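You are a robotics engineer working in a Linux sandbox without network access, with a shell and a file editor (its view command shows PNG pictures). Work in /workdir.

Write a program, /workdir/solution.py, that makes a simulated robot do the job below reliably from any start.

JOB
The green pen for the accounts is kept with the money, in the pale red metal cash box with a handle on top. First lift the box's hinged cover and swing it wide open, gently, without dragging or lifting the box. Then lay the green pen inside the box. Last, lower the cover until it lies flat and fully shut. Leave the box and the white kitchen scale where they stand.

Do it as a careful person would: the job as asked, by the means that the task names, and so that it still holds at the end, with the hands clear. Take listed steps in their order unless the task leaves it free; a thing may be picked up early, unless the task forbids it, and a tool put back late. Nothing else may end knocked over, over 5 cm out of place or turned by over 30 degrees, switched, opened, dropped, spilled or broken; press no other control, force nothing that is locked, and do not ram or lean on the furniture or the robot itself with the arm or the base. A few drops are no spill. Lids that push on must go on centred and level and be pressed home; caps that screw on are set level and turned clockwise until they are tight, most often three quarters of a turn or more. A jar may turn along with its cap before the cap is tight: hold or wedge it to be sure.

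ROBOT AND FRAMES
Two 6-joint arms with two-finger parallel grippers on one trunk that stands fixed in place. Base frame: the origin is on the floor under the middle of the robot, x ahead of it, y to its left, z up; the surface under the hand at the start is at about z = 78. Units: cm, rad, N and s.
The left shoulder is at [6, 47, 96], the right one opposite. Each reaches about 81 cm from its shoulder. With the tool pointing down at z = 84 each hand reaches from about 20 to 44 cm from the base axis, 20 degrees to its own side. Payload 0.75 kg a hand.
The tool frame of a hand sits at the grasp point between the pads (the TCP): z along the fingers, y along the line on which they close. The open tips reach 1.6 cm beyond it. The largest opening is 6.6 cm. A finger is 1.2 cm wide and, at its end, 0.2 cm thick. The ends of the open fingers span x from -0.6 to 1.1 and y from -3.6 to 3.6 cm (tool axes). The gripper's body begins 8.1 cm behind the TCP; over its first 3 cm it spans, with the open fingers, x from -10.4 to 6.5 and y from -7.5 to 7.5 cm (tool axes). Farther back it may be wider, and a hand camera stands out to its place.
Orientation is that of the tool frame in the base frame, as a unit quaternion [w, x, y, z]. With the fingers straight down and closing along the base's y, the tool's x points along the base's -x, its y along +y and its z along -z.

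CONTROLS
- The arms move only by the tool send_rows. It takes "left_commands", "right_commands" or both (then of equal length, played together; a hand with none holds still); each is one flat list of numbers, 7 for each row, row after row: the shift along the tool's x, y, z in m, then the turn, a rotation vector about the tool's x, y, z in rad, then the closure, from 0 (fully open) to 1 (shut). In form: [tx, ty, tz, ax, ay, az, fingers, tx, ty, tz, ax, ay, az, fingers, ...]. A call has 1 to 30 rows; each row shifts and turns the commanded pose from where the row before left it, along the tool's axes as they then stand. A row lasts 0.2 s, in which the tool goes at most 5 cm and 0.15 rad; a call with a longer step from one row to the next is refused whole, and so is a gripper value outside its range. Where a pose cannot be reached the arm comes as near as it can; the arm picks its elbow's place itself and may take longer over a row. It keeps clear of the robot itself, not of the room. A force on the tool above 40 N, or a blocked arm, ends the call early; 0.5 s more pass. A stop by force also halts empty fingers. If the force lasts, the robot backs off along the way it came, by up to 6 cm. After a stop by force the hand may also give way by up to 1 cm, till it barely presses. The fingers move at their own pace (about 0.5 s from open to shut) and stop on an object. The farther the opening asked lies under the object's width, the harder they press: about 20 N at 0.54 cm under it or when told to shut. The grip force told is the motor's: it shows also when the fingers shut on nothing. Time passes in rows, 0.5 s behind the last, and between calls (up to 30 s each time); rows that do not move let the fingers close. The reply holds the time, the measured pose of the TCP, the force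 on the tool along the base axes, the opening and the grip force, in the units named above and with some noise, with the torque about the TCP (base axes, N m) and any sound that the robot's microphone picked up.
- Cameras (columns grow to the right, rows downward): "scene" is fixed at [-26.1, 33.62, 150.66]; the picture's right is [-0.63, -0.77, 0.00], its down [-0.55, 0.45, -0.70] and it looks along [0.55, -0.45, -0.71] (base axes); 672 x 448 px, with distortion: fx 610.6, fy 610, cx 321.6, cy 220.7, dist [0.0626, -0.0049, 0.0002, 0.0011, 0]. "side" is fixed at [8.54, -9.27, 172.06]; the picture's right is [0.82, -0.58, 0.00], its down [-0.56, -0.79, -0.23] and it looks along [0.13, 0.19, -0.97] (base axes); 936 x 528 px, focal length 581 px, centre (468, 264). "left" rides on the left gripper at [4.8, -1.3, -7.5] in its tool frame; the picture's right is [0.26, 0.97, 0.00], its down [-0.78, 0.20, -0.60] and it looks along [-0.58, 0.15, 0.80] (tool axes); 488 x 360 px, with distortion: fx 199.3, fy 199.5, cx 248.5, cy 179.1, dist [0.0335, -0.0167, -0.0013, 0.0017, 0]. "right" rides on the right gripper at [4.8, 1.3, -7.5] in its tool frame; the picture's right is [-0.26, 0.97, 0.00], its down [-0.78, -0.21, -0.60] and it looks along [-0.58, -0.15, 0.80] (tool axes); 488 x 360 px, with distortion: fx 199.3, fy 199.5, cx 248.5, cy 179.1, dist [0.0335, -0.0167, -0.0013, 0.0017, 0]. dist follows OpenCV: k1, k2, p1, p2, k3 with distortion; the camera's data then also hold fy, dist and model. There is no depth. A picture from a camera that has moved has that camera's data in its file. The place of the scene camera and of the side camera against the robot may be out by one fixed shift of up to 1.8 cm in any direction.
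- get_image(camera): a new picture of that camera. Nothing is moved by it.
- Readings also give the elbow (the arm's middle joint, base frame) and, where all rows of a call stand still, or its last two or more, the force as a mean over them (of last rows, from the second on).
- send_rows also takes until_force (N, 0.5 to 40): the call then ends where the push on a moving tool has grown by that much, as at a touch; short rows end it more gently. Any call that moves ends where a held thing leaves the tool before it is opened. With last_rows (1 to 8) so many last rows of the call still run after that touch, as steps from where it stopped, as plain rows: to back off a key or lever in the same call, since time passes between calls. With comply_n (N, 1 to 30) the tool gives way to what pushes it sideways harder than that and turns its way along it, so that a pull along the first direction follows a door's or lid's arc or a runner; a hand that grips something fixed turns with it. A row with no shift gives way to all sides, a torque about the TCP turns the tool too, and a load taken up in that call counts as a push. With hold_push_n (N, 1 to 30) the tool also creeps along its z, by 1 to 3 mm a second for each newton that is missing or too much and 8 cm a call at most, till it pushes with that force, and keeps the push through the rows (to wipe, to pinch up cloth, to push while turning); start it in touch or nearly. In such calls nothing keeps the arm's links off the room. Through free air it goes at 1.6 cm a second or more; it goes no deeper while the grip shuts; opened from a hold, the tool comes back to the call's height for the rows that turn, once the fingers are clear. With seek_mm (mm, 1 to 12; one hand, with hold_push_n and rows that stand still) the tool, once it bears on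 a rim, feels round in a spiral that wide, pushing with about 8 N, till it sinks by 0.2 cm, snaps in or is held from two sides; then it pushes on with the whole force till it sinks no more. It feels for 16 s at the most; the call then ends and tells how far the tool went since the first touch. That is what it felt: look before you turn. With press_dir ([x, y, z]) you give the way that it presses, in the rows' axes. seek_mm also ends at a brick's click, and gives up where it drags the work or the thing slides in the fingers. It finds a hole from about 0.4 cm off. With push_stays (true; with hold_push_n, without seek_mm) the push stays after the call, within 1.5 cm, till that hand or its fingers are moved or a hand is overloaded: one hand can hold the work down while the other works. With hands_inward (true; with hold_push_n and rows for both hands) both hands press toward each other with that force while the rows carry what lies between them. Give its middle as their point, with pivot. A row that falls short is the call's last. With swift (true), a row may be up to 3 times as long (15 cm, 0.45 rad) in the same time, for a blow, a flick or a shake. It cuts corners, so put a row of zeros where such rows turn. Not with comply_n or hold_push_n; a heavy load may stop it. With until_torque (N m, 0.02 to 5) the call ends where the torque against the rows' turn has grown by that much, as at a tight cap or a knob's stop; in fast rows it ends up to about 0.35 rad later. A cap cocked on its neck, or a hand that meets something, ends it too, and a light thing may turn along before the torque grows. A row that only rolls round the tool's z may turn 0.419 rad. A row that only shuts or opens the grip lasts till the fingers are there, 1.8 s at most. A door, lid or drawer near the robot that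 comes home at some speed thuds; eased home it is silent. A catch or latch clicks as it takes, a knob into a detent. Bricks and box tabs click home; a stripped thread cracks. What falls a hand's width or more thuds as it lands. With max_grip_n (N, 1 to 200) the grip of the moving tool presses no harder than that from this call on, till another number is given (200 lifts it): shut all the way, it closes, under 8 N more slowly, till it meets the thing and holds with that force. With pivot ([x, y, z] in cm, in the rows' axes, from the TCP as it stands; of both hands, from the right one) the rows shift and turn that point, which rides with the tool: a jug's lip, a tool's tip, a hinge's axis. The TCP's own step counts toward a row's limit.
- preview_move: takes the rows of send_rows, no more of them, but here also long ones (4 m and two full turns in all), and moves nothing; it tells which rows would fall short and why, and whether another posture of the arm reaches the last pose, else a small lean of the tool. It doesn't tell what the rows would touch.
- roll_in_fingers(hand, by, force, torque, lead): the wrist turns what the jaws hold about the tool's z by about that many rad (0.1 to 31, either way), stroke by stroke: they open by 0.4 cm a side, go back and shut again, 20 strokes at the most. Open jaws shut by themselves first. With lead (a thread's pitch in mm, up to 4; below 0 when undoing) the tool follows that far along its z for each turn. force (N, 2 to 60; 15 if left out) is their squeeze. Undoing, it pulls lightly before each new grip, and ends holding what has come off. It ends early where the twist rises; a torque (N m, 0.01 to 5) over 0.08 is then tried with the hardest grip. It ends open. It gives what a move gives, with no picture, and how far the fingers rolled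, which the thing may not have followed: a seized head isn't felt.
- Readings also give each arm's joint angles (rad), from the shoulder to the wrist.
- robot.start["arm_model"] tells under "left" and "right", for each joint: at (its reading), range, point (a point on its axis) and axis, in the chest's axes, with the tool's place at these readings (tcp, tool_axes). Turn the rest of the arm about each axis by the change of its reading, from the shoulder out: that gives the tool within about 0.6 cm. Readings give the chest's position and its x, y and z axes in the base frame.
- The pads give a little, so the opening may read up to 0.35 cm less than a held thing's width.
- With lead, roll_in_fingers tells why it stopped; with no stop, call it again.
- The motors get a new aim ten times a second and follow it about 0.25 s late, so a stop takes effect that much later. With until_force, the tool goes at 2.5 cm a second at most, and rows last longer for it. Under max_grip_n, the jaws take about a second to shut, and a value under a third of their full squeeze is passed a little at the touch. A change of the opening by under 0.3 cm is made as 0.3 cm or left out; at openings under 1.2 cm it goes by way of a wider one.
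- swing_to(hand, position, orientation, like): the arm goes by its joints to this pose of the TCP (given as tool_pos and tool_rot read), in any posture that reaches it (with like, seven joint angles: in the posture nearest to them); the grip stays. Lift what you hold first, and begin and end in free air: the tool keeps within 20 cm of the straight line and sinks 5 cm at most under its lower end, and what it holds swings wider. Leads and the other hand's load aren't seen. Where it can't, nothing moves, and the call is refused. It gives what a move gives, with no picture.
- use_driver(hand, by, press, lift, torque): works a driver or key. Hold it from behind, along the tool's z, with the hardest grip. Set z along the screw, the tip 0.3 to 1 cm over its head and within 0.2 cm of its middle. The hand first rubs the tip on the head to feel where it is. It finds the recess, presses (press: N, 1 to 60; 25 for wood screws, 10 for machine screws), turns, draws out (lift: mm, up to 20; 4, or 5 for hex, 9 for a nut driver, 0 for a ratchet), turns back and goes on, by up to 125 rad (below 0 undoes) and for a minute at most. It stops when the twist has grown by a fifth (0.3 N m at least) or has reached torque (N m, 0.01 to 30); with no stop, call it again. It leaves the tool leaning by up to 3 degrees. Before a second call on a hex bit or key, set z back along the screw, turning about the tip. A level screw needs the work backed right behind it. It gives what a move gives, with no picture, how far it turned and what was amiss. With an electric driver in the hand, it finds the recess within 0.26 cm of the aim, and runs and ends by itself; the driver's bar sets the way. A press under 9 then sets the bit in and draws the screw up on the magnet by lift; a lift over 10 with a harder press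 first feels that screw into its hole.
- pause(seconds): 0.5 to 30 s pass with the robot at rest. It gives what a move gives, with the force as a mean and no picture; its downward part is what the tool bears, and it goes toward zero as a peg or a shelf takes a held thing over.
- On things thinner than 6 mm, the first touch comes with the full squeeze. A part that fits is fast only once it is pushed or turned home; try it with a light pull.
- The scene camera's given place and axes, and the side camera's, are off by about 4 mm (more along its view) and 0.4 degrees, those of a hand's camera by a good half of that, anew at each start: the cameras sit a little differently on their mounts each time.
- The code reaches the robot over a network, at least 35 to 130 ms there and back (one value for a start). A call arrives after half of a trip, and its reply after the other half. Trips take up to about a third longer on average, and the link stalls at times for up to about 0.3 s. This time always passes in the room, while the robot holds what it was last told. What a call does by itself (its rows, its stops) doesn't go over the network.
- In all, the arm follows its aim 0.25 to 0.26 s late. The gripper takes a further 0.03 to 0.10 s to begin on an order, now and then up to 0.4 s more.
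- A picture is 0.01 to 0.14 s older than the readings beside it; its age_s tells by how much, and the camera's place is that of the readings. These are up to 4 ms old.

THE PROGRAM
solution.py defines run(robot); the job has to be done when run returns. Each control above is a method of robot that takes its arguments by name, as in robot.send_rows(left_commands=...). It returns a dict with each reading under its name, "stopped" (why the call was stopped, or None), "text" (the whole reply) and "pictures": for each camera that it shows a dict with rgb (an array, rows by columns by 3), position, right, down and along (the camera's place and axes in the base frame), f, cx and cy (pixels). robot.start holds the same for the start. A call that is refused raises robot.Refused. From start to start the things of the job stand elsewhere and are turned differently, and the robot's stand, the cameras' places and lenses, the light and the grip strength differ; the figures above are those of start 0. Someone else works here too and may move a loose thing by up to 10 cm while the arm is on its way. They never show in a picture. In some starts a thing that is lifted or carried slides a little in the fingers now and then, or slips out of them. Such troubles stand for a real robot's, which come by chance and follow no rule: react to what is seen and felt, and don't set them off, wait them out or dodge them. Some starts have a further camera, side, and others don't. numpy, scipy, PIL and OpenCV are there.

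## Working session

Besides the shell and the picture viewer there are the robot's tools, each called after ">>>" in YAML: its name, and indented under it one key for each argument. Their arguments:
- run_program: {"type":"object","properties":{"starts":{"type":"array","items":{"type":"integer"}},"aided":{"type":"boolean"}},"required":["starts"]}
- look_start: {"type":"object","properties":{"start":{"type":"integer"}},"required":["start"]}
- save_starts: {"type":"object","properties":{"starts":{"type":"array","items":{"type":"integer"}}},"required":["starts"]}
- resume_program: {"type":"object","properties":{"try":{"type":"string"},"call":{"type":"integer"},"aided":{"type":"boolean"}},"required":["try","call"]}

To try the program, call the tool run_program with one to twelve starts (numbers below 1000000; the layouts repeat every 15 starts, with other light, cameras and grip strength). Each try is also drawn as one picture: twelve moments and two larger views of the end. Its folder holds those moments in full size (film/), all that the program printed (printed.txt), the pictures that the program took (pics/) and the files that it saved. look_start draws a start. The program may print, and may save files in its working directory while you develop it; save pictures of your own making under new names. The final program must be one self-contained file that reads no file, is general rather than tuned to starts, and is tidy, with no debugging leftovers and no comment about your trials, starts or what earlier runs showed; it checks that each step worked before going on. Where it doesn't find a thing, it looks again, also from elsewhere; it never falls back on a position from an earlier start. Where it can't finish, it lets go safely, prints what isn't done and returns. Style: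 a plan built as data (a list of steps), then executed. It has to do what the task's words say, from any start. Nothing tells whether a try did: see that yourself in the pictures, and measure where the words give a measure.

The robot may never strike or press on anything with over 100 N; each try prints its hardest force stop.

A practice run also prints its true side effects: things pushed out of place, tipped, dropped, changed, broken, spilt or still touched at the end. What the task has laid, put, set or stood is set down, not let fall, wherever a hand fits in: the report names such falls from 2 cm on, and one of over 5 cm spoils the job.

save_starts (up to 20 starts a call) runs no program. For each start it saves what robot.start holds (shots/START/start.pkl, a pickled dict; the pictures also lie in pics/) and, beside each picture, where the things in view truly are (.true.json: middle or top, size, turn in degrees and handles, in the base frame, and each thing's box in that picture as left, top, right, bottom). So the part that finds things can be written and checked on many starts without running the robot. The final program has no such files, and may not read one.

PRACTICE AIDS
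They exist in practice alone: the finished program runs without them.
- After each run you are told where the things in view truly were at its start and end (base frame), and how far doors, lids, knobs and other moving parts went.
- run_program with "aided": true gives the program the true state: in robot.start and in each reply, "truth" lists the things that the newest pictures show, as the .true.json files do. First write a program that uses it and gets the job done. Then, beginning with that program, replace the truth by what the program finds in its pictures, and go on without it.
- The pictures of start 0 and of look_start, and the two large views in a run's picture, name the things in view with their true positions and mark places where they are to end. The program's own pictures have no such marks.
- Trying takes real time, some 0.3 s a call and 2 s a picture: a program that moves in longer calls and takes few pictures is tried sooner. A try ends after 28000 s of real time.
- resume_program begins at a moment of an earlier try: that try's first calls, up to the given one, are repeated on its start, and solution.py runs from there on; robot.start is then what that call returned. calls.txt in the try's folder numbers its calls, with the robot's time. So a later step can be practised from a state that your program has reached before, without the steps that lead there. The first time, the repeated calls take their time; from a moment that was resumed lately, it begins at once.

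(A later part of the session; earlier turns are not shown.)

View /workdir/my/mont.png

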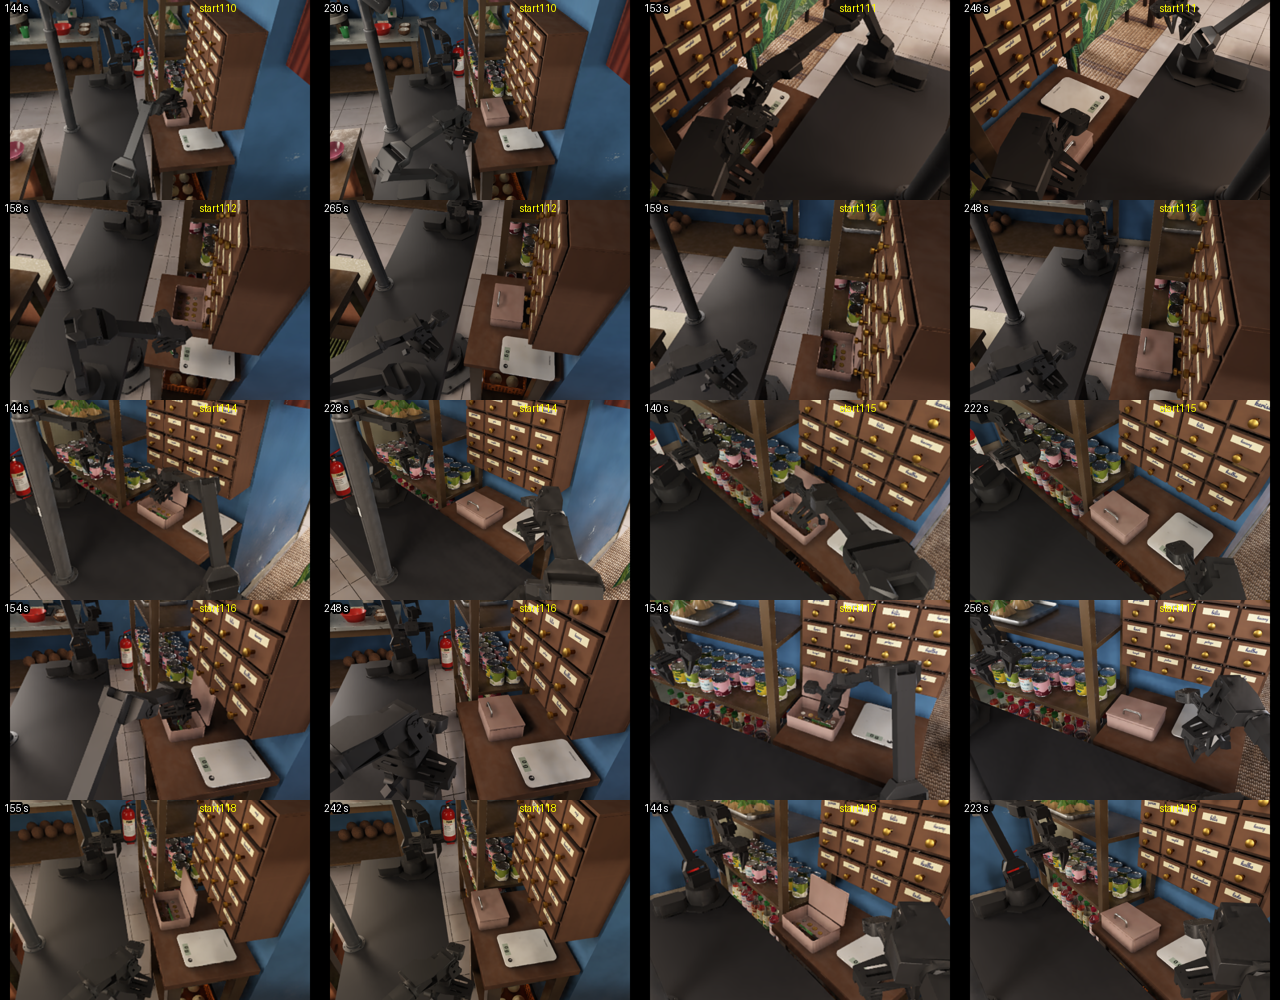

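>>> run_program:
  starts: [120,121,122,123,124,125,126,127,128,129,130,131]

```text
start 120: the program ran to its end; ended at 276 s after 201 calls; force stops 0; side effects: none; picture: runs/030_start120/film.png
truly, at the start (base frame, cm): cash box lid middle [29.0, 11.0, 84.7], turned to -0.0 degrees (shut 0.0, open 100.0); pen middle [21.1, -6.0, 78.5], turned -90.0 degrees; coriander drawer middle [48.2, -6.2, 102.4], slid to 0.0 (shut 0.0, open 11.3); cardamom drawer middle [48.2, -6.2, 111.9], slid to 0.0 (shut 0.0, open 11.3); cumin drawer middle [48.2, 6.1, 102.4], slid to 0.0 (shut 0.0, open 11.3); pepper drawer middle [48.2, -18.5, 102.4], slid to 0.0 (shut 0.0, open 11.3); cloves drawer middle [48.2, 6.1, 111.9], slid to 0.0 (shut 0.0, open 11.3); fenugreek drawer middle [48.2, -18.5, 111.9], slid to 0.0 (shut 0.0, open 11.3); dried anchovies drawer middle [48.2, -6.2, 121.4], slid to 0.0 (shut 0.0, open 11.3); cumin packet middle [50.0, 6.1, 100.9]; curry powder drawer middle [48.2, 18.4, 111.9], slid to 0.0 (shut 0.0, open 11.3); salt drawer middle [48.2, 18.4, 121.4], slid to 0.0 (shut 0.0, open 11.3); sugar drawer middle [48.2, 6.1, 121.4], slid to 0.0 (shut 0.0, open 11.3); peanuts drawer middle [48.2, -18.5, 121.4], slid to 0.0 (shut 0.0, open 11.3); turmeric drawer middle [48.2, 18.4, 102.4], slid to 0.0 (shut 0.0, open 11.3); kitchen scale tare button middle [30.5, -17.5, 79.9], slid to -0.0 (shut 0.0, open 0.2)
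truly, at the end (base frame, cm): cash box lid middle [28.9, 11.4, 84.7], turned to -0.0 degrees (shut 0.0, open 100.0); pen middle [28.1, 10.6, 79.0], turned -88.0 degrees; cash box middle [29.1, 11.4, 81.0], turned -89.0 degrees; kitchen scale tare button middle [30.5, -17.5, 79.9], slid to -0.0 (shut 0.0, open 0.2); turmeric drawer middle [48.2, 18.4, 102.4], slid to 0.0 (shut 0.0, open 11.3); coconut jam can middle [42.0, 35.2, 84.0], turned -81.0 degrees; curry powder drawer middle [48.2, 18.4, 111.9], slid to 0.0 (shut 0.0, open 11.3); sweet corn can middle [42.1, 43.1, 84.0], turned -95.0 degrees; salt drawer middle [48.2, 18.4, 121.4], slid to 0.0 (shut 0.0, open 11.3); pepper drawer middle [48.2, -18.5, 102.4], slid to 0.0 (shut 0.0, open 11.3); cumin drawer middle [48.2, 6.1, 102.4], slid to 0.0 (shut 0.0, open 11.3); cloves drawer middle [48.2, 6.1, 111.9], slid to 0.0 (shut 0.0, open 11.3); fenugreek drawer middle [48.2, -18.5, 111.9], slid to 0.0 (shut 0.0, open 11.3); cumin packet middle [50.0, 6.1, 100.9]; lychees can middle [42.0, 51.5, 84.0], turned -81.0 degrees; lychees can middle [33.1, 59.6, 84.0], turned -98.0 degrees
truly, parts that move: cash box lid turns from 0 (shut) to 100 (open) degrees: -0 at the start, -0 to 92.4 on the way, -0 at the end; coriander drawer slides from 0 (shut) to 113 (open) mm: 0 at the start, 0 to 0 on the way, 0 at the end; cardamom drawer slides from 0 (shut) to 113 (open) mm: 0 at the start, 0 to 0 on the way, 0 at the end; cumin drawer slides from 0 (shut) to 113 (open) mm: 0 at the start, 0 to 0 on the way, 0 at the end; pepper drawer slides from 0 (shut) to 113 (open) mm: 0 at the start, 0 to 0 on the way, 0 at the end; cloves drawer slides from 0 (shut) to 113 (open) mm: 0 at the start, 0 to 0 on the way, 0 at the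 end; fenugreek drawer slides from 0 (shut) to 113 (open) mm: 0 at the start, 0 to 0 on the way, 0 at the end; dried anchovies drawer slides from 0 (shut) to 113 (open) mm: 0 at the start, 0 to 0 on the way, 0 at the end
Trouble in the step 'lay the green pen in the box': the pen is not where it was seen
Done: the green pen is in the box and the cover is shut.

start 121: the program ran to its end; ended at 230 s after 183 calls; force stops 0; side effects: none; picture: runs/030_start121/film.png
truly, at the start (base frame, cm): cash box lid middle [39.9, -1.9, 84.7], turned to -0.0 degrees (shut 0.0, open 100.0); pen middle [29.9, -10.6, 78.5], turned -88.0 degrees; fenugreek drawer middle [53.2, -23.4, 111.9], slid to 0.0 (shut 0.0, open 11.3); pepper drawer middle [53.2, -23.4, 102.4], slid to 0.0 (shut 0.0, open 11.3); cardamom drawer middle [53.2, -11.1, 111.9], slid to 0.0 (shut 0.0, open 11.3); coriander drawer middle [53.2, -11.1, 102.4], slid to 0.0 (shut 0.0, open 11.3); cumin drawer middle [53.2, 1.2, 102.4], slid to 0.0 (shut 0.0, open 11.3); cloves drawer middle [53.2, 1.2, 111.9], slid to 0.0 (shut 0.0, open 11.3); turmeric drawer middle [53.2, 13.5, 102.4], slid to 0.0 (shut 0.0, open 11.3); curry powder drawer middle [53.2, 13.5, 111.9], slid to 0.0 (shut 0.0, open 11.3); peanuts drawer middle [53.2, -23.4, 121.4], slid to 0.0 (shut 0.0, open 11.3); dried anchovies drawer middle [53.2, -11.1, 121.4], slid to 0.0 (shut 0.0, open 11.3); peanuts packet middle [55.0, -23.4, 119.9], turned -90.0 degrees; sugar drawer middle [53.2, 1.2, 121.4], slid to 0.0 (shut 0.0, open 11.3); salt drawer middle [53.2, 13.5, 121.4], slid to 0.0 (shut 0.0, open 11.3); cash box middle [40.0, -1.9, 81.0], turned -90.0 degrees
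truly, at the end (base frame, cm): cash box lid middle [39.8, -1.6, 84.7], turned to -0.0 degrees (shut 0.0, open 100.0); pen middle [39.8, -2.7, 79.1], turned -90.0 degrees; kitchen scale tare button middle [41.4, -30.4, 79.9], slid to -0.0 (shut 0.0, open 0.2); coconut jam can middle [47.0, 30.2, 84.0], turned -81.0 degrees; sweet corn can middle [47.1, 38.1, 84.0], turned -95.0 degrees; turmeric drawer middle [53.2, 13.5, 102.4], slid to 0.0 (shut 0.0, open 11.3); curry powder drawer middle [53.2, 13.5, 111.9], slid to 0.0 (shut 0.0, open 11.3); lychees can middle [38.1, 54.6, 84.0], turned -98.0 degrees; lychees can middle [47.0, 46.5, 84.0], turned -81.0 degrees; pepper drawer middle [53.2, -23.4, 102.4], slid to 0.0 (shut 0.0, open 11.3); fenugreek drawer middle [53.2, -23.4, 111.9], slid to 0.0 (shut 0.0, open 11.3); salt drawer middle [53.2, 13.5, 121.4], slid to 0.0 (shut 0.0, open 11.3)
truly, parts that move: cash box lid turns from 0 (shut) to 100 (open) degrees: -0 at the start, -0 to 91.9 on the way, -0 at the end; fenugreek drawer slides from 0 (shut) to 113 (open) mm: 0 at the start, 0 to 0 on the way, 0 at the end; pepper drawer slides from 0 (shut) to 113 (open) mm: 0 at the start, 0 to 0 on the way, 0 at the end; cardamom drawer slides from 0 (shut) to 113 (open) mm: 0 at the start, 0 to 0 on the way, 0 at the end; coriander drawer slides from 0 (shut) to 113 (open) mm: 0 at the start, 0 to 0 on the way, 0 at the end; cumin drawer slides from 0 (shut) to 113 (open) mm: 0 at the start, 0 to 0 on the way, 0 at the end; cloves drawer slides from 0 (shut) to 113 (open) mm: 0 at the start, 0 to 0 on the way, 0 at the end; turmeric drawer slides from 0 (shut) to 113 (open) mm: 0 at the start, 0 to 0 on the way, 0 at the end
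Done: the green pen is in the box and the cover is shut.

start 122: the program ran to its end; ended at 232 s after 181 calls; force stops 0; side effects: none; picture: runs/030_start122/film.png
truly, at the start (base frame, cm): cash box lid middle [35.6, 6.0, 84.7], turned to -0.0 degrees (shut 0.0, open 100.0); pen middle [27.5, -19.4, 78.5], turned -75.0 degrees; cardamom drawer middle [53.2, -11.1, 111.9], slid to 0.0 (shut 0.0, open 11.3); curry powder drawer middle [53.2, 13.5, 111.9], slid to 0.0 (shut 0.0, open 11.3); coriander drawer middle [53.2, -11.1, 102.4], slid to 0.0 (shut 0.0, open 11.3); turmeric drawer middle [53.2, 13.5, 102.4], slid to 0.0 (shut 0.0, open 11.3); dried anchovies drawer middle [53.2, -11.1, 121.4], slid to 0.0 (shut 0.0, open 11.3); cloves drawer middle [53.2, 1.2, 111.9], slid to 0.0 (shut 0.0, open 11.3); fenugreek drawer middle [53.2, -23.4, 111.9], slid to 0.0 (shut 0.0, open 11.3); dried anchovies packet middle [55.0, -11.1, 119.9], turned -90.0 degrees; salt drawer middle [53.2, 13.5, 121.4], slid to 0.0 (shut 0.0, open 11.3); cumin drawer middle [53.2, 1.2, 102.4], slid to 0.0 (shut 0.0, open 11.3); pepper drawer middle [53.2, -23.4, 102.4], slid to 0.0 (shut 0.0, open 11.3); sugar drawer middle [53.2, 1.2, 121.4], slid to 0.0 (shut 0.0, open 11.3); fenugreek packet middle [55.0, -23.4, 110.4], turned -90.0 degrees; peanuts drawer middle [53.2, -23.4, 121.4], slid to 0.0 (shut 0.0, open 11.3)
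truly, at the end (base frame, cm): cash box lid middle [35.4, 6.3, 84.7], turned to -0.0 degrees (shut 0.0, open 100.0); pen middle [33.5, 6.0, 78.8], turned -91.0 degrees; kitchen scale tare button middle [37.1, -22.5, 79.9], slid to -0.0 (shut 0.0, open 0.2); coconut jam can middle [47.0, 30.2, 84.0], turned -81.0 degrees; cash box middle [35.6, 6.3, 81.0], turned -90.0 degrees; sweet corn can middle [47.1, 38.1, 84.0], turned -95.0 degrees; lychees can middle [38.1, 54.6, 84.0], turned -98.0 degrees; turmeric drawer middle [53.2, 13.5, 102.4], slid to 0.0 (shut 0.0, open 11.3); curry powder drawer middle [53.2, 13.5, 111.9], slid to 0.0 (shut 0.0, open 11.3); pepper drawer middle [53.2, -23.4, 102.4], slid to 0.0 (shut 0.0, open 11.3); lychees can middle [47.0, 46.5, 84.0], turned -81.0 degrees; fenugreek drawer middle [53.2, -23.4, 111.9], slid to 0.0 (shut 0.0, open 11.3); pepper packet middle [55.0, -23.4, 100.9]; salt drawer middle [53.2, 13.5, 121.4], slid to 0.0 (shut 0.0, open 11.3); fenugreek packet middle [55.0, -23.4, 110.4], turned -90.0 degrees
truly, parts that move: cash box lid turns from 0 (shut) to 100 (open) degrees: -0 at the start, -0 to 92.3 on the way, -0 at the end; cardamom drawer slides from 0 (shut) to 113 (open) mm: 0 at the start, 0 to 0 on the way, 0 at the end; curry powder drawer slides from 0 (shut) to 113 (open) mm: 0 at the start, 0 to 0 on the way, 0 at the end; coriander drawer slides from 0 (shut) to 113 (open) mm: 0 at the start, 0 to 0 on the way, 0 at the end; turmeric drawer slides from 0 (shut) to 113 (open) mm: 0 at the start, 0 to 0 on the way, 0 at the end; dried anchovies drawer slides from 0 (shut) to 113 (open) mm: 0 at the start, 0 to 0 on the way, 0 at the end; cloves drawer slides from 0 (shut) to 113 (open) mm: 0 at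 the start, 0 to 0 on the way, 0 at the end; fenugreek drawer slides from 0 (shut) to 113 (open) mm: 0 at the start, 0 to 0 on the way, 0 at the end
Done: the green pen is in the box and the cover is shut.

start 123: the program ran to its end; ended at 254 s after 187 calls; force stops 0; side effects: none; picture: runs/030_start123/film.png
truly, at the start (base frame, cm): cash box lid middle [49.9, -0.1, 84.7], turned to -0.0 degrees (shut 0.0, open 100.0); pen middle [37.8, -23.5, 78.5], turned -124.0 degrees; pepper drawer middle [63.2, -23.4, 102.4], slid to 0.0 (shut 0.0, open 11.3); fenugreek drawer middle [63.2, -23.4, 111.9], slid to 0.0 (shut 0.0, open 11.3); coriander drawer middle [63.2, -11.1, 102.4], slid to 0.0 (shut 0.0, open 11.3); cardamom drawer middle [63.2, -11.1, 111.9], slid to 0.0 (shut 0.0, open 11.3); kitchen scale tare button middle [51.4, -28.6, 79.9], slid to -0.0 (shut 0.0, open 0.2); peanuts drawer middle [63.2, -23.4, 121.4], slid to 0.0 (shut 0.0, open 11.3); dried anchovies drawer middle [63.2, -11.1, 121.4], slid to 0.0 (shut 0.0, open 11.3); dried anchovies packet middle [65.0, -11.1, 119.9], turned -90.0 degrees; cash box middle [50.0, -0.1, 81.0], turned -90.0 degrees; cumin drawer middle [63.2, 1.2, 102.4], slid to 0.0 (shut 0.0, open 11.3); turmeric drawer middle [63.2, 13.5, 102.4], slid to 0.0 (shut 0.0, open 11.3); cloves drawer middle [63.2, 1.2, 111.9], slid to 0.0 (shut 0.0, open 11.3); curry powder drawer middle [63.2, 13.5, 111.9], slid to 0.0 (shut 0.0, open 11.3); kitchen scale middle [60.0, -23.1, 78.9], turned -90.0 degrees
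truly, at the end (base frame, cm): cash box lid middle [49.2, -0.1, 84.7], turned to -0.0 degrees (shut 0.0, open 100.0); pen middle [48.3, -0.1, 79.0], turned -87.0 degrees; kitchen scale tare button middle [51.4, -28.6, 79.9], slid to -0.0 (shut 0.0, open 0.2)
truly, parts that move: cash box lid turns from 0 (shut) to 100 (open) degrees: -0 at the start, -0 to 92.4 on the way, -0 at the end; pepper drawer slides from 0 (shut) to 113 (open) mm: 0 at the start, 0 to 0 on the way, 0 at the end; fenugreek drawer slides from 0 (shut) to 113 (open) mm: 0 at the start, 0 to 0 on the way, 0 at the end; coriander drawer slides from 0 (shut) to 113 (open) mm: 0 at the start, 0 to 0 on the way, 0 at the end; cardamom drawer slides from 0 (shut) to 113 (open) mm: 0 at the start, 0 to 0 on the way, 0 at the end; kitchen scale tare button slides from 0 (shut) to 2 (open) mm: -0 at the start, -0 to -0 on the way, -0 at the end; peanuts drawer slides from 0 (shut) to 113 (open) mm: 0 at the start, 0 to 0 on the way, 0 at the end; dried anchovies drawer slides from 0 (shut) to 113 (open) mm: 0 at the start, 0 to 0 on the way, 0 at the end
Done: the green pen is in the box and the cover is shut.

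start 124: the program ran to its end; ended at 226 s after 172 calls; force stops 0; side effects: none; picture: runs/030_start124/film.png
truly, at the start (base frame, cm): cash box lid middle [35.8, 6.0, 84.7], turned to -0.0 degrees (shut 0.0, open 100.0); pen middle [28.3, -15.1, 78.5], turned 47.0 degrees; turmeric drawer middle [53.2, 13.4, 102.4], slid to 0.0 (shut 0.0, open 11.3); curry powder drawer middle [53.2, 13.4, 111.9], slid to 0.0 (shut 0.0, open 11.3); coriander drawer middle [53.2, -11.2, 102.4], slid to 0.0 (shut 0.0, open 11.3); cumin drawer middle [53.2, 1.1, 102.4], slid to 0.0 (shut 0.0, open 11.3); salt drawer middle [53.2, 13.4, 121.4], slid to 0.0 (shut 0.0, open 11.3); cloves drawer middle [53.2, 1.1, 111.9], slid to 0.0 (shut 0.0, open 11.3); cardamom drawer middle [53.2, -11.2, 111.9], slid to 0.0 (shut 0.0, open 11.3); cash box middle [35.9, 6.0, 81.0], turned -90.0 degrees; pepper drawer middle [53.2, -23.5, 102.4], slid to 0.0 (shut 0.0, open 11.3); sugar drawer middle [53.2, 1.1, 121.4], slid to 0.0 (shut 0.0, open 11.3); fenugreek drawer middle [53.2, -23.5, 111.9], slid to 0.0 (shut 0.0, open 11.3); dried anchovies drawer middle [53.2, -11.2, 121.4], slid to 0.0 (shut 0.0, open 11.3); coconut jam can middle [47.0, 30.2, 84.0], turned -81.0 degrees; kitchen scale tare button middle [37.3, -22.5, 79.9], slid to -0.0 (shut 0.0, open 0.2)
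truly, at the end (base frame, cm): cash box lid middle [35.4, 6.5, 84.7], turned to -0.0 degrees (shut 0.0, open 100.0); pen middle [35.4, 6.1, 79.0], turned 90.0 degrees; kitchen scale tare button middle [37.3, -22.5, 79.9], slid to -0.0 (shut 0.0, open 0.2); coconut jam can middle [47.0, 30.2, 84.0], turned -81.0 degrees; cash box middle [35.6, 6.5, 81.0], turned -89.0 degrees; sweet corn can middle [47.1, 38.1, 84.0], turned -95.0 degrees; lychees can middle [38.1, 54.6, 84.0], turned -98.0 degrees; turmeric drawer middle [53.2, 13.4, 102.4], slid to 0.0 (shut 0.0, open 11.3); curry powder drawer middle [53.2, 13.4, 111.9], slid to 0.0 (shut 0.0, open 11.3); pepper drawer middle [53.2, -23.5, 102.4], slid to 0.0 (shut 0.0, open 11.3); lychees can middle [47.0, 46.5, 84.0], turned -81.0 degrees; fenugreek drawer middle [53.2, -23.5, 111.9], slid to 0.0 (shut 0.0, open 11.3); salt drawer middle [53.2, 13.4, 121.4], slid to 0.0 (shut 0.0, open 11.3)
truly, parts that move: cash box lid turns from 0 (shut) to 100 (open) degrees: -0 at the start, -0 to 93.1 on the way, -0 at the end; turmeric drawer slides from 0 (shut) to 113 (open) mm: 0 at the start, 0 to 0 on the way, 0 at the end; curry powder drawer slides from 0 (shut) to 113 (open) mm: 0 at the start, 0 to 0 on the way, 0 at the end; coriander drawer slides from 0 (shut) to 113 (open) mm: 0 at the start, 0 to 0 on the way, 0 at the end; cumin drawer slides from 0 (shut) to 113 (open) mm: 0 at the start, 0 to 0 on the way, 0 at the end; salt drawer slides from 0 (shut) to 113 (open) mm: 0 at the start, 0 to 0 on the way, 0 at the end; cloves drawer slides from 0 (shut) to 113 (open) mm: 0 at the start, 0 to 0 on the way, 0 at the end; cardamom drawer slides from 0 (shut) to 113 (open) mm: 0 at the start, 0 to 0 on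 the way, 0 at the end
Done: the green pen is in the box and the cover is shut.

start 125: the program ran to its end; ended at 313 s after 228 calls; force stops 0; side effects: none; picture: runs/030_start125/film.png
truly, at the start (base frame, cm): cash box lid middle [39.9, 8.8, 84.7], turned to -0.0 degrees (shut 0.0, open 100.0); pen middle [32.4, -12.4, 78.5], turned 66.0 degrees; cardamom drawer middle [53.2, -11.1, 111.9], slid to 0.0 (shut 0.0, open 11.3); curry powder drawer middle [53.2, 13.5, 111.9], slid to 0.0 (shut 0.0, open 11.3); coriander drawer middle [53.2, -11.1, 102.4], slid to 0.0 (shut 0.0, open 11.3); salt drawer middle [53.2, 13.5, 121.4], slid to 0.0 (shut 0.0, open 11.3); dried anchovies drawer middle [53.2, -11.1, 121.4], slid to 0.0 (shut 0.0, open 11.3); cloves drawer middle [53.2, 1.2, 111.9], slid to 0.0 (shut 0.0, open 11.3); fenugreek drawer middle [53.2, -23.4, 111.9], slid to 0.0 (shut 0.0, open 11.3); salt packet middle [55.0, 13.5, 119.9], turned -90.0 degrees; dried anchovies packet middle [55.0, -11.1, 119.9], turned -90.0 degrees; coriander packet middle [55.0, -11.1, 100.9]; turmeric drawer middle [53.2, 13.5, 102.4], slid to 0.0 (shut 0.0, open 11.3); cumin drawer middle [53.2, 1.2, 102.4], slid to 0.0 (shut 0.0, open 11.3); sugar drawer middle [53.2, 1.2, 121.4], slid to 0.0 (shut 0.0, open 11.3); pepper drawer middle [53.2, -23.4, 102.4], slid to 0.0 (shut 0.0, open 11.3)
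truly, at the end (base frame, cm): cash box lid middle [39.0, 9.3, 84.7], turned to -0.0 degrees (shut 0.0, open 100.0); pen middle [39.1, 8.1, 79.2], turned 90.0 degrees; coconut jam can middle [47.0, 30.2, 84.0], turned -81.0 degrees; cash box middle [39.1, 9.3, 81.0], turned -89.0 degrees; sweet corn can middle [47.1, 38.1, 84.0], turned -95.0 degrees; kitchen scale tare button middle [41.4, -19.7, 79.9], slid to -0.0 (shut 0.0, open 0.2); lychees can middle [38.1, 54.6, 84.0], turned -98.0 degrees; turmeric drawer middle [53.2, 13.5, 102.4], slid to 0.0 (shut 0.0, open 11.3); curry powder drawer middle [53.2, 13.5, 111.9], slid to 0.0 (shut 0.0, open 11.3); pepper drawer middle [53.2, -23.4, 102.4], slid to 0.0 (shut 0.0, open 11.3); lychees can middle [47.0, 46.5, 84.0], turned -81.0 degrees; turmeric packet middle [55.0, 13.5, 100.9]; fenugreek drawer middle [53.2, -23.4, 111.9], slid to 0.0 (shut 0.0, open 11.3)
truly, parts that move: cash box lid turns from 0 (shut) to 100 (open) degrees: -0 at the start, -0 to 93.4 on the way, -0 at the end; cardamom drawer slides from 0 (shut) to 113 (open) mm: 0 at the start, 0 to 0 on the way, 0 at the end; curry powder drawer slides from 0 (shut) to 113 (open) mm: 0 at the start, 0 to 0 on the way, 0 at the end; coriander drawer slides from 0 (shut) to 113 (open) mm: 0 at the start, 0 to 0 on the way, 0 at the end; salt drawer slides from 0 (shut) to 113 (open) mm: 0 at the start, 0 to 0 on the way, 0 at the end; dried anchovies drawer slides from 0 (shut) to 113 (open) mm: 0 at the start, 0 to 0 on the way, 0 at the end; cloves drawer slides from 0 (shut) to 113 (open) mm: 0 at the start, 0 to 0 on the way, 0 at the end; fenugreek drawer slides from 0 (shut) to 113 (open) mm: 0 at the start, 0 to 0 on the way, 0 at the end
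Trouble in the step 'lay the green pen in the box': the right arm was stopped: stopped in row 2 (right hand): the held thing left the tool; the commanded pose is now the measured one
Trouble in the step 'lower the cover': the right arm was stopped: stopped in row 2 (right hand): the held thing left the tool; the commanded pose is now the measured one
Done: the green pen is in the box and the cover is shut.

start 126: the program ran to its end; ended at 216 s after 166 calls; force stops 0; side effects: none; picture: runs/030_start126/film.png
truly, at the start (base frame, cm): cash box lid middle [29.6, 11.0, 84.7], turned to -0.0 degrees (shut 0.0, open 100.0); pen middle [24.1, -19.1, 78.5], turned 67.0 degrees; coriander drawer middle [48.2, -6.2, 102.4], slid to 0.0 (shut 0.0, open 11.3); cardamom drawer middle [48.2, -6.2, 111.9], slid to 0.0 (shut 0.0, open 11.3); cardamom packet middle [50.0, -6.2, 110.4], turned -90.0 degrees; coriander packet middle [50.0, -6.2, 100.9]; pepper drawer middle [48.2, -18.5, 102.4], slid to 0.0 (shut 0.0, open 11.3); fenugreek drawer middle [48.2, -18.5, 111.9], slid to 0.0 (shut 0.0, open 11.3); curry powder drawer middle [48.2, 18.4, 111.9], slid to 0.0 (shut 0.0, open 11.3); fenugreek packet middle [50.0, -18.5, 110.4], turned -90.0 degrees; cumin drawer middle [48.2, 6.1, 102.4], slid to 0.0 (shut 0.0, open 11.3); pepper packet middle [50.0, -18.5, 100.9]; cloves drawer middle [48.2, 6.1, 111.9], slid to 0.0 (shut 0.0, open 11.3); dried anchovies drawer middle [48.2, -6.2, 121.4], slid to 0.0 (shut 0.0, open 11.3); salt drawer middle [48.2, 18.4, 121.4], slid to 0.0 (shut 0.0, open 11.3); cumin packet middle [50.0, 6.1, 100.9]
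truly, at the end (base frame, cm): cash box lid middle [29.5, 11.3, 84.7], turned to -0.0 degrees (shut 0.0, open 100.0); pen middle [29.8, 10.5, 79.1], turned 87.0 degrees; cash box middle [29.6, 11.3, 81.0], turned -90.0 degrees; coconut jam can middle [42.0, 35.2, 84.0], turned -81.0 degrees; turmeric drawer middle [48.2, 18.4, 102.4], slid to 0.0 (shut 0.0, open 11.3); kitchen scale tare button middle [31.1, -17.5, 79.9], slid to -0.0 (shut 0.0, open 0.2); curry powder drawer middle [48.2, 18.4, 111.9], slid to 0.0 (shut 0.0, open 11.3); turmeric packet middle [50.0, 18.4, 100.9]; curry powder packet middle [50.0, 18.4, 110.4], turned -90.0 degrees; sweet corn can middle [42.1, 43.1, 84.0], turned -95.0 degrees; salt drawer middle [48.2, 18.4, 121.4], slid to 0.0 (shut 0.0, open 11.3); cumin drawer middle [48.2, 6.1, 102.4], slid to 0.0 (shut 0.0, open 11.3); pepper drawer middle [48.2, -18.5, 102.4], slid to 0.0 (shut 0.0, open 11.3); cloves drawer middle [48.2, 6.1, 111.9], slid to 0.0 (shut 0.0, open 11.3); cumin packet middle [50.0, 6.1, 100.9]; lychees can middle [42.0, 51.5, 84.0], turned -81.0 degrees
truly, parts that move: cash box lid turns from 0 (shut) to 100 (open) degrees: -0 at the start, -0 to 93.1 on the way, -0 at the end; coriander drawer slides from 0 (shut) to 113 (open) mm: 0 at the start, 0 to 0 on the way, 0 at the end; cardamom drawer slides from 0 (shut) to 113 (open) mm: 0 at the start, 0 to 0 on the way, 0 at the end; pepper drawer slides from 0 (shut) to 113 (open) mm: 0 at the start, 0 to 0 on the way, 0 at the end; fenugreek drawer slides from 0 (shut) to 113 (open) mm: 0 at the start, 0 to 0 on the way, 0 at the end; curry powder drawer slides from 0 (shut) to 113 (open) mm: 0 at the start, 0 to 0 on the way, 0 at the end; cumin drawer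 slides from 0 (shut) to 113 (open) mm: 0 at the start, 0 to 0 on the way, 0 at the end; cloves drawer slides from 0 (shut) to 113 (open) mm: 0 at the start, 0 to 0 on the way, 0 at the end
Done: the green pen is in the box and the cover is shut.

start 127: the program ran to its end; ended at 242 s after 177 calls; force stops 0; side effects: none; picture: runs/030_start127/film.png
truly, at the start (base frame, cm): cash box lid middle [39.9, -1.6, 84.7], turned to -0.0 degrees (shut 0.0, open 100.0); pen middle [27.9, -19.4, 78.5], turned 128.0 degrees; fenugreek drawer middle [53.2, -23.4, 111.9], slid to 0.0 (shut 0.0, open 11.3); cumin drawer middle [53.2, 1.2, 102.4], slid to 0.0 (shut 0.0, open 11.3); cloves drawer middle [53.2, 1.2, 111.9], slid to 0.0 (shut 0.0, open 11.3); cardamom drawer middle [53.2, -11.1, 111.9], slid to 0.0 (shut 0.0, open 11.3); peanuts drawer middle [53.2, -23.4, 121.4], slid to 0.0 (shut 0.0, open 11.3); turmeric drawer middle [53.2, 13.5, 102.4], slid to 0.0 (shut 0.0, open 11.3); curry powder drawer middle [53.2, 13.5, 111.9], slid to 0.0 (shut 0.0, open 11.3); pepper drawer middle [53.2, -23.4, 102.4], slid to 0.0 (shut 0.0, open 11.3); dried anchovies drawer middle [53.2, -11.1, 121.4], slid to 0.0 (shut 0.0, open 11.3); coriander drawer middle [53.2, -11.1, 102.4], slid to 0.0 (shut 0.0, open 11.3); turmeric packet middle [55.0, 13.5, 100.9]; sugar drawer middle [53.2, 1.2, 121.4], slid to 0.0 (shut 0.0, open 11.3); pepper packet middle [55.0, -23.4, 100.9]; coriander packet middle [55.0, -11.1, 100.9]
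truly, at the end (base frame, cm): cash box lid middle [39.3, -1.1, 84.7], turned to -0.0 degrees (shut 0.0, open 100.0); pen middle [39.8, -2.3, 79.0], turned 85.0 degrees; kitchen scale tare button middle [41.4, -30.1, 79.9], slid to -0.0 (shut 0.0, open 0.2); coconut jam can middle [47.0, 30.2, 84.0], turned -81.0 degrees; sweet corn can middle [47.1, 38.1, 84.0], turned -95.0 degrees; lychees can middle [38.1, 54.6, 84.0], turned -98.0 degrees; turmeric drawer middle [53.2, 13.5, 102.4], slid to 0.0 (shut 0.0, open 11.3); curry powder drawer middle [53.2, 13.5, 111.9], slid to 0.0 (shut 0.0, open 11.3); lychees can middle [47.0, 46.5, 84.0], turned -81.0 degrees; turmeric packet middle [55.0, 13.5, 100.9]; pepper drawer middle [53.2, -23.4, 102.4], slid to 0.0 (shut 0.0, open 11.3); fenugreek drawer middle [53.2, -23.4, 111.9], slid to 0.0 (shut 0.0, open 11.3); salt drawer middle [53.2, 13.5, 121.4], slid to 0.0 (shut 0.0, open 11.3); pepper packet middle [55.0, -23.4, 100.9]
truly, parts that move: cash box lid turns from 0 (shut) to 100 (open) degrees: -0 at the start, -0 to 92.6 on the way, -0 at the end; fenugreek drawer slides from 0 (shut) to 113 (open) mm: 0 at the start, 0 to 0 on the way, 0 at the end; cumin drawer slides from 0 (shut) to 113 (open) mm: 0 at the start, 0 to 0 on the way, 0 at the end; cloves drawer slides from 0 (shut) to 113 (open) mm: 0 at the start, 0 to 0 on the way, 0 at the end; cardamom drawer slides from 0 (shut) to 113 (open) mm: 0 at the start, 0 to 0 on the way, 0 at the end; peanuts drawer slides from 0 (shut) to 113 (open) mm: 0 at the start, 0 to 0 on the way, 0 at the end; turmeric drawer slides from 0 (shut) to 113 (open) mm: 0 at the start, 0 to 0 on the way, 0 at the end; curry powder drawer slides from 0 (shut) to 113 (open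) mm: 0 at the start, 0 to 0 on the way, 0 at the end
Done: the green pen is in the box and the cover is shut.

start 128: the program ran to its end; ended at 257 s after 185 calls; force stops 0; side effects: none; picture: runs/030_start128/film.png
truly, at the start (base frame, cm): cash box lid middle [44.9, -6.3, 84.7], turned to -0.0 degrees (shut 0.0, open 100.0); pen middle [29.5, -12.1, 78.5], turned -90.0 degrees; nasi lemak packet middle [46.5, 56.4, 114.3]; nasi lemak packet middle [46.7, 67.1, 114.3]; packet tray middle [52.0, 62.0, 113.1], turned -90.0 degrees; nasi lemak packet middle [57.2, 56.5, 114.3]; cardamom drawer middle [58.2, -26.2, 111.9], slid to 0.0 (shut 0.0, open 11.3); dried anchovies drawer middle [58.2, -26.2, 121.4], slid to 0.0 (shut 0.0, open 11.3); cloves drawer middle [58.2, -13.9, 111.9], slid to 0.0 (shut 0.0, open 11.3); sugar drawer middle [58.2, -13.9, 121.4], slid to 0.0 (shut 0.0, open 11.3); coriander drawer middle [58.2, -26.2, 102.4], slid to 0.0 (shut 0.0, open 11.3); nasi lemak packet middle [57.1, 67.1, 114.3]; evaporated milk can middle [42.9, 47.5, 84.0], turned -95.0 degrees; cumin drawer middle [58.2, -13.9, 102.4], slid to 0.0 (shut 0.0, open 11.3); sesame drawer middle [58.2, -26.2, 130.9], slid to 0.0 (shut 0.0, open 11.3); lychees can middle [43.1, 39.6, 84.0], turned -98.0 degrees
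truly, at the end (base frame, cm): cash box lid middle [44.3, -6.1, 84.7], turned to -0.0 degrees (shut 0.0, open 100.0); pen middle [43.6, -6.7, 79.0], turned -89.0 degrees; lychees can middle [43.1, 39.6, 84.0], turned -98.0 degrees; evaporated milk can middle [42.9, 47.5, 84.0], turned -95.0 degrees; kitchen scale tare button middle [46.4, -34.8, 79.9], slid to -0.0 (shut 0.0, open 0.2); lychees can middle [52.0, 31.5, 84.0], turned -81.0 degrees; sweet corn can middle [52.1, 23.1, 84.0], turned -95.0 degrees; lychees can middle [52.2, 39.5, 84.0], turned -81.0 degrees; coconut jam can middle [52.0, 15.2, 84.0], turned -81.0 degrees; nasi lemak packet middle [46.5, 56.4, 114.3]; coconut jam can middle [42.9, 55.9, 84.0], turned -91.0 degrees; pepper drawer middle [58.2, -38.5, 102.4], slid to 0.0 (shut 0.0, open 11.3)
truly, parts that move: cash box lid turns from 0 (shut) to 100 (open) degrees: -0 at the start, -0 to 92.8 on the way, -0 at the end; cardamom drawer slides from 0 (shut) to 113 (open) mm: 0 at the start, 0 to 0 on the way, 0 at the end; dried anchovies drawer slides from 0 (shut) to 113 (open) mm: 0 at the start, 0 to 0 on the way, 0 at the end; cloves drawer slides from 0 (shut) to 113 (open) mm: 0 at the start, 0 to 0 on the way, 0 at the end; sugar drawer slides from 0 (shut) to 113 (open) mm: 0 at the start, 0 to 0 on the way, 0 at the end; coriander drawer slides from 0 (shut) to 113 (open) mm: 0 at the start, 0 to 0 on the way, 0 at the end; cumin drawer slides from 0 (shut) to 113 (open) mm: 0 at the start, 0 to 0 on the way, 0 at the end; sesame drawer slides from 0 (shut) to 113 (open) mm: 0 at the start, 0 to 0 on the way, 0 at the end
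Done: the green pen is in the box and the cover is shut.

start 129: the program ran to its end; ended at 285 s after 215 calls; force stops 0; side effects: none; picture: runs/030_start129/film.png
truly, at the start (base frame, cm): cash box lid middle [34.9, 6.5, 84.7], turned to -0.0 degrees (shut 0.0, open 100.0); pen middle [24.8, -18.7, 78.5], turned 101.0 degrees; cardamom drawer middle [48.2, -6.2, 111.9], slid to 0.0 (shut 0.0, open 11.3); coriander drawer middle [48.2, -6.2, 102.4], slid to 0.0 (shut 0.0, open 11.3); curry powder drawer middle [48.2, 18.4, 111.9], slid to 0.0 (shut 0.0, open 11.3); cloves drawer middle [48.2, 6.1, 111.9], slid to 0.0 (shut 0.0, open 11.3); fenugreek drawer middle [48.2, -18.5, 111.9], slid to 0.0 (shut 0.0, open 11.3); pepper drawer middle [48.2, -18.5, 102.4], slid to 0.0 (shut 0.0, open 11.3); dried anchovies drawer middle [48.2, -6.2, 121.4], slid to 0.0 (shut 0.0, open 11.3); salt drawer middle [48.2, 18.4, 121.4], slid to 0.0 (shut 0.0, open 11.3); sugar drawer middle [48.2, 6.1, 121.4], slid to 0.0 (shut 0.0, open 11.3); turmeric drawer middle [48.2, 18.4, 102.4], slid to 0.0 (shut 0.0, open 11.3); cumin drawer middle [48.2, 6.1, 102.4], slid to 0.0 (shut 0.0, open 11.3); peanuts drawer middle [48.2, -18.5, 121.4], slid to 0.0 (shut 0.0, open 11.3); peanuts packet middle [50.0, -18.5, 119.9], turned -90.0 degrees; turmeric packet middle [50.0, 18.4, 100.9]
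truly, at the end (base frame, cm): cash box lid middle [34.7, 6.8, 84.7], turned to -0.0 degrees (shut 0.0, open 100.0); pen middle [34.4, 6.0, 79.1], turned 90.0 degrees; cash box top [34.8, 6.8, 78.3], turned -89.0 degrees; coin middle [30.7, 13.8, 78.5], turned -81.0 degrees; coin middle [30.6, 10.4, 78.5], turned -85.0 degrees; coin middle [34.2, 13.7, 78.5], turned -86.0 degrees; coconut jam can middle [42.0, 35.2, 84.0], turned -81.0 degrees; turmeric drawer middle [48.2, 18.4, 102.4], slid to 0.0 (shut 0.0, open 11.3); kitchen scale tare button middle [36.4, -22.0, 79.9], slid to -0.0 (shut 0.0, open 0.2); curry powder drawer middle [48.2, 18.4, 111.9], slid to 0.0 (shut 0.0, open 11.3); coin middle [34.1, 10.7, 78.5], turned -79.0 degrees; coin middle [30.6, 7.1, 78.5], turned -84.0 degrees; coin middle [37.5, 14.0, 78.5], turned -97.0 degrees; sweet corn can middle [42.1, 43.1, 84.0], turned -95.0 degrees; cash box middle [34.8, 6.8, 81.0], turned -89.0 degrees; coin middle [34.4, 7.2, 78.5], turned -79.0 degrees
truly, parts that move: cash box lid turns from 0 (shut) to 100 (open) degrees: -0 at the start, -0 to 91.2 on the way, -0 at the end; cardamom drawer slides from 0 (shut) to 113 (open) mm: 0 at the start, 0 to 0 on the way, 0 at the end; coriander drawer slides from 0 (shut) to 113 (open) mm: 0 at the start, 0 to 0 on the way, 0 at the end; curry powder drawer slides from 0 (shut) to 113 (open) mm: 0 at the start, 0 to 0 on the way, 0 at the end; cloves drawer slides from 0 (shut) to 113 (open) mm: 0 at the start, 0 to 0 on the way, 0 at the end; fenugreek drawer slides from 0 (shut) to 113 (open) mm: 0 at the start, 0 to 0 on the way, 0 at the end; pepper drawer slides from 0 (shut) to 113 (open) mm: 0 at the start, 0 to 0 on the way, 0 at the end; dried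 anchovies drawer slides from 0 (shut) to 113 (open) mm: 0 at the start, 0 to 0 on the way, 0 at the end
Trouble in the step 'lay the green pen in the box': the pen has been moved
Trouble in the step 'lay the green pen in the box': the green pen is not to be seen
Done: the green pen is in the box and the cover is shut.

start 130: the program ran to its end; ended at 236 s after 176 calls; force stops 0; side effects: none; picture: runs/030_start130/film.png
truly, at the start (base frame, cm): cash box lid middle [34.8, 1.0, 84.7], turned to -0.0 degrees (shut 0.0, open 100.0); pen middle [26.7, -20.8, 78.5], turned 66.0 degrees; coriander drawer middle [53.2, -16.2, 102.4], slid to 0.0 (shut 0.0, open 11.3); cardamom drawer middle [53.2, -16.2, 111.9], slid to 0.0 (shut 0.0, open 11.3); cardamom packet middle [55.0, -16.2, 110.4], turned -90.0 degrees; coriander packet middle [55.0, -16.2, 100.9]; cumin drawer middle [53.2, -3.9, 102.4], slid to 0.0 (shut 0.0, open 11.3); cloves drawer middle [53.2, -3.9, 111.9], slid to 0.0 (shut 0.0, open 11.3); pepper drawer middle [53.2, -28.5, 102.4], slid to 0.0 (shut 0.0, open 11.3); curry powder drawer middle [53.2, 8.4, 111.9], slid to 0.0 (shut 0.0, open 11.3); cloves packet middle [55.0, -3.9, 110.4], turned -90.0 degrees; fenugreek drawer middle [53.2, -28.5, 111.9], slid to 0.0 (shut 0.0, open 11.3); dried anchovies drawer middle [53.2, -16.2, 121.4], slid to 0.0 (shut 0.0, open 11.3); turmeric drawer middle [53.2, 8.4, 102.4], slid to 0.0 (shut 0.0, open 11.3); dried anchovies packet middle [55.0, -16.2, 119.9], turned -90.0 degrees; fenugreek packet middle [55.0, -28.5, 110.4], turned -90.0 degrees
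truly, at the end (base frame, cm): cash box lid middle [34.6, 1.3, 84.7], turned to -0.0 degrees (shut 0.0, open 100.0); pen middle [34.2, 0.3, 79.1], turned 91.0 degrees; kitchen scale tare button middle [36.3, -27.5, 79.9], slid to -0.0 (shut 0.0, open 0.2); lychees can middle [38.1, 49.6, 84.0], turned -98.0 degrees; coconut jam can middle [47.0, 25.2, 84.0], turned -81.0 degrees; sweet corn can middle [47.1, 33.1, 84.0], turned -95.0 degrees; lychees can middle [47.0, 41.5, 84.0], turned -81.0 degrees; cash box middle [34.7, 1.3, 81.0], turned -89.0 degrees; pepper drawer middle [53.2, -28.5, 102.4], slid to 0.0 (shut 0.0, open 11.3); fenugreek drawer middle [53.2, -28.5, 111.9], slid to 0.0 (shut 0.0, open 11.3); kitchen scale middle [44.9, -22.0, 78.9], turned -90.0 degrees; evaporated milk can middle [37.9, 57.5, 84.0], turned -95.0 degrees; pepper packet middle [55.0, -28.5, 100.9]; turmeric drawer middle [53.2, 8.4, 102.4], slid to 0.0 (shut 0.0, open 11.3); curry powder drawer middle [53.2, 8.4, 111.9], slid to 0.0 (shut 0.0, open 11.3); fenugreek packet middle [55.0, -28.5, 110.4], turned -90.0 degrees
truly, parts that move: cash box lid turns from 0 (shut) to 100 (open) degrees: -0 at the start, -0 to 94 on the way, -0 at the end; coriander drawer slides from 0 (shut) to 113 (open) mm: 0 at the start, 0 to 0 on the way, 0 at the end; cardamom drawer slides from 0 (shut) to 113 (open) mm: 0 at the start, 0 to 0 on the way, 0 at the end; cumin drawer slides from 0 (shut) to 113 (open) mm: 0 at the start, 0 to 0 on the way, 0 at the end; cloves drawer slides from 0 (shut) to 113 (open) mm: 0 at the start, 0 to 0 on the way, 0 at the end; pepper drawer slides from 0 (shut) to 113 (open) mm: 0 at the start, 0 to 0 on the way, 0 at the end; curry powder drawer slides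 from 0 (shut) to 113 (open) mm: 0 at the start, 0 to 0 on the way, 0 at the end; fenugreek drawer slides from 0 (shut) to 113 (open) mm: 0 at the start, 0 to 0 on the way, 0 at the end
Done: the green pen is in the box and the cover is shut.

start 131: the program ran to its end; ended at 244 s after 185 calls; force stops 0; side effects: none; picture: runs/030_start131/film.png
truly, at the start (base frame, cm): cash box lid middle [44.9, 1.0, 84.7], turned to -0.0 degrees (shut 0.0, open 100.0); pen middle [31.1, -18.5, 78.5], turned 73.0 degrees; coriander drawer middle [58.2, -11.1, 102.4], slid to 0.0 (shut 0.0, open 11.3); cardamom drawer middle [58.2, -11.1, 111.9], slid to 0.0 (shut 0.0, open 11.3); pepper drawer middle [58.2, -23.4, 102.4], slid to 0.0 (shut 0.0, open 11.3); fenugreek drawer middle [58.2, -23.4, 111.9], slid to 0.0 (shut 0.0, open 11.3); fenugreek packet middle [60.0, -23.4, 110.4], turned -90.0 degrees; turmeric drawer middle [58.2, 13.5, 102.4], slid to 0.0 (shut 0.0, open 11.3); dried anchovies drawer middle [58.2, -11.1, 121.4], slid to 0.0 (shut 0.0, open 11.3); curry powder drawer middle [58.2, 13.5, 111.9], slid to 0.0 (shut 0.0, open 11.3); peanuts drawer middle [58.2, -23.4, 121.4], slid to 0.0 (shut 0.0, open 11.3); cumin drawer middle [58.2, 1.2, 102.4], slid to 0.0 (shut 0.0, open 11.3); dried anchovies packet middle [60.0, -11.1, 119.9], turned -90.0 degrees; cloves drawer middle [58.2, 1.2, 111.9], slid to 0.0 (shut 0.0, open 11.3); peanuts packet middle [60.0, -23.4, 119.9], turned -90.0 degrees; kitchen scale tare button middle [46.4, -27.5, 79.9], slid to -0.0 (shut 0.0, open 0.2)
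truly, at the end (base frame, cm): cash box lid middle [44.0, 1.0, 84.7], turned to -0.0 degrees (shut 0.0, open 100.0); pen middle [43.9, -0.5, 79.0], turned 87.0 degrees; kitchen scale tare button middle [46.4, -27.5, 79.9], slid to -0.0 (shut 0.0, open 0.2); coconut jam can middle [52.0, 30.2, 84.0], turned -81.0 degrees; sweet corn can middle [52.1, 38.1, 84.0], turned -95.0 degrees; lychees can middle [43.1, 54.6, 84.0], turned -98.0 degrees
truly, parts that move: cash box lid turns from 0 (shut) to 100 (open) degrees: -0 at the start, -0 to 92.4 on the way, -0 at the end; coriander drawer slides from 0 (shut) to 113 (open) mm: 0 at the start, 0 to 0 on the way, 0 at the end; cardamom drawer slides from 0 (shut) to 113 (open) mm: 0 at the start, 0 to 0 on the way, 0 at the end; pepper drawer slides from 0 (shut) to 113 (open) mm: 0 at the start, 0 to 0 on the way, 0 at the end; fenugreek drawer slides from 0 (shut) to 113 (open) mm: 0 at the start, 0 to 0 on the way, 0 at the end; turmeric drawer slides from 0 (shut) to 113 (open) mm: 0 at the start, 0 to 0 on the way, 0 at the end; dried anchovies drawer slides from 0 (shut) to 113 (open) mm: 0 at the start, 0 to 0 on the way, 0 at the end; curry powder drawer slides from 0 (shut) to 113 (open) mm: 0 at the start, 0 to 0 on the way, 0 at the end
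Done: the green pen is in the box and the cover is shut.
```

```bash
cd /workdir; md5sum solution.py my/final_v1.py; cat runs/030_start125/printed.txt; awk 'NR>=130' runs/030_start125/calls.txt | tr '\n' ';' | sed 's/ s send_rows/r/g; s/ s get_image/I/g'; echo; ls runs/030_start125/pics | grep png | tr '\n' ' '; echo; ls runs/030_start129/pics | grep png | tr '\n' ' '
```

```text
7ce8560ea0fd287f594ab1b32ddfe07e  solution.py
7ce8560ea0fd287f594ab1b32ddfe07e  my/final_v1.py
Trouble in the step 'lay the green pen in the box': the right arm was stopped: stopped in row 2 (right hand): the held thing left the tool; the commanded pose is now the measured one
Trouble in the step 'lower the cover': the right arm was stopped: stopped in row 2 (right hand): the held thing left the tool; the commanded pose is now the measured one
Done: the green pen is in the box and the cover is shut.
130 173.6r;131 174.4r;132 175.2r;133 175.9r;134 176.7r;135 178.5r;136 179.7r;137 180.7r;138 181.5r;139 183.2r;140 184.2r;141 187.0r;142 188.0r;143 189.4r;144 190.2r;145 191.6r;146 192.3r;147 193.2r;148 194.2r;149 195.0r;150 195.8r;151 197.2r;152 198.6r;153 200.7r;154 201.9r;155 202.9r;156 203.0I;157 205.1I;158 208.7r;159 210.7r;160 210.8I;161 215.0 s swing_to;162 217.2r;163 217.9r;164 218.0I;165 221.0r;166 222.0r;167 222.1I;168 225.1r;169 226.8r;170 227.6r;171 227.6I;172 229.6r;173 229.7I;174 242.3r;175 243.3r;176 244.3r;177 245.2r;178 246.3r;179 247.3r;180 247.4I;181 249.9r;182 250.0I;183 252.4r;184 253.8r;185 253.9I;186 255.9r;187 256.7r;188 256.8I;189 258.9r;190 260.1r;191 263.1r;192 264.5r;193 266.1r;194 267.4r;195 268.4r;196 269.6r;197 270.4r;198 271.4r;199 272.4r;200 273.1r;201 274.1r;202 275.1r;203 275.9r;204 276.9r;205 278.1r;206 279.2r;207 280.2r;208 281.8r;209 283.4r;210 285.0r;211 286.6r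;212 288.1r;213 289.7r;214 291.3r;215 292.9r;216 294.5r;217 296.0r;218 297.6r;219 298.6r;220 300.0r;221 301.2r;222 302.2r;223 303.2r;224 304.6r;225 304.6I;226 307.4r;227 310.6 s swing_to;228 312.9r;
000_left.png 000_right.png 000_scene.png 000_side.png 004_scene.png 005_side.png 008_left.png 010_left.png 014_left.png 040_right.png 044_right.png 055_left.png 061_right.png 064_right.png 067_right.png 072_right.png 081_right.png 083_right.png 085_right.png 087_right.png 092_right.png 094_right.png 106_right.png 124_left.png 129_right.png 130_right.png 133_right.png 135_right.png 138_right.png 140_right.png 151_right.png 183_right.png 184_right.png 188_left.png 192_right.png 196_right.png 200_left.png 202_left.png 210_left.png 212_left.png 215_left.png 219_left.png 259_left.png 
000_left.png 000_right.png 000_scene.png 000_side.png 004_scene.png 005_side.png 008_left.png 010_left.png 014_left.png 041_right.png 044_right.png 055_left.png 061_right.png 065_right.png 067_right.png 072_right.png 081_right.png 085_right.png 086_right.png 088_right.png 091_right.png 093_right.png 102_right.png 108_left.png 114_right.png 115_right.png 118_right.png 120_right.png 122_right.png 123_scene.png 124_side.png 127_left.png 133_right.png 134_right.png 137_right.png 139_right.png 142_right.png 153_right.png 180_right.png 181_right.png 184_left.png 189_right.png 192_right.png 201_left.png 203_left.png 207_left.png 210_left.png 245_left.png 
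```

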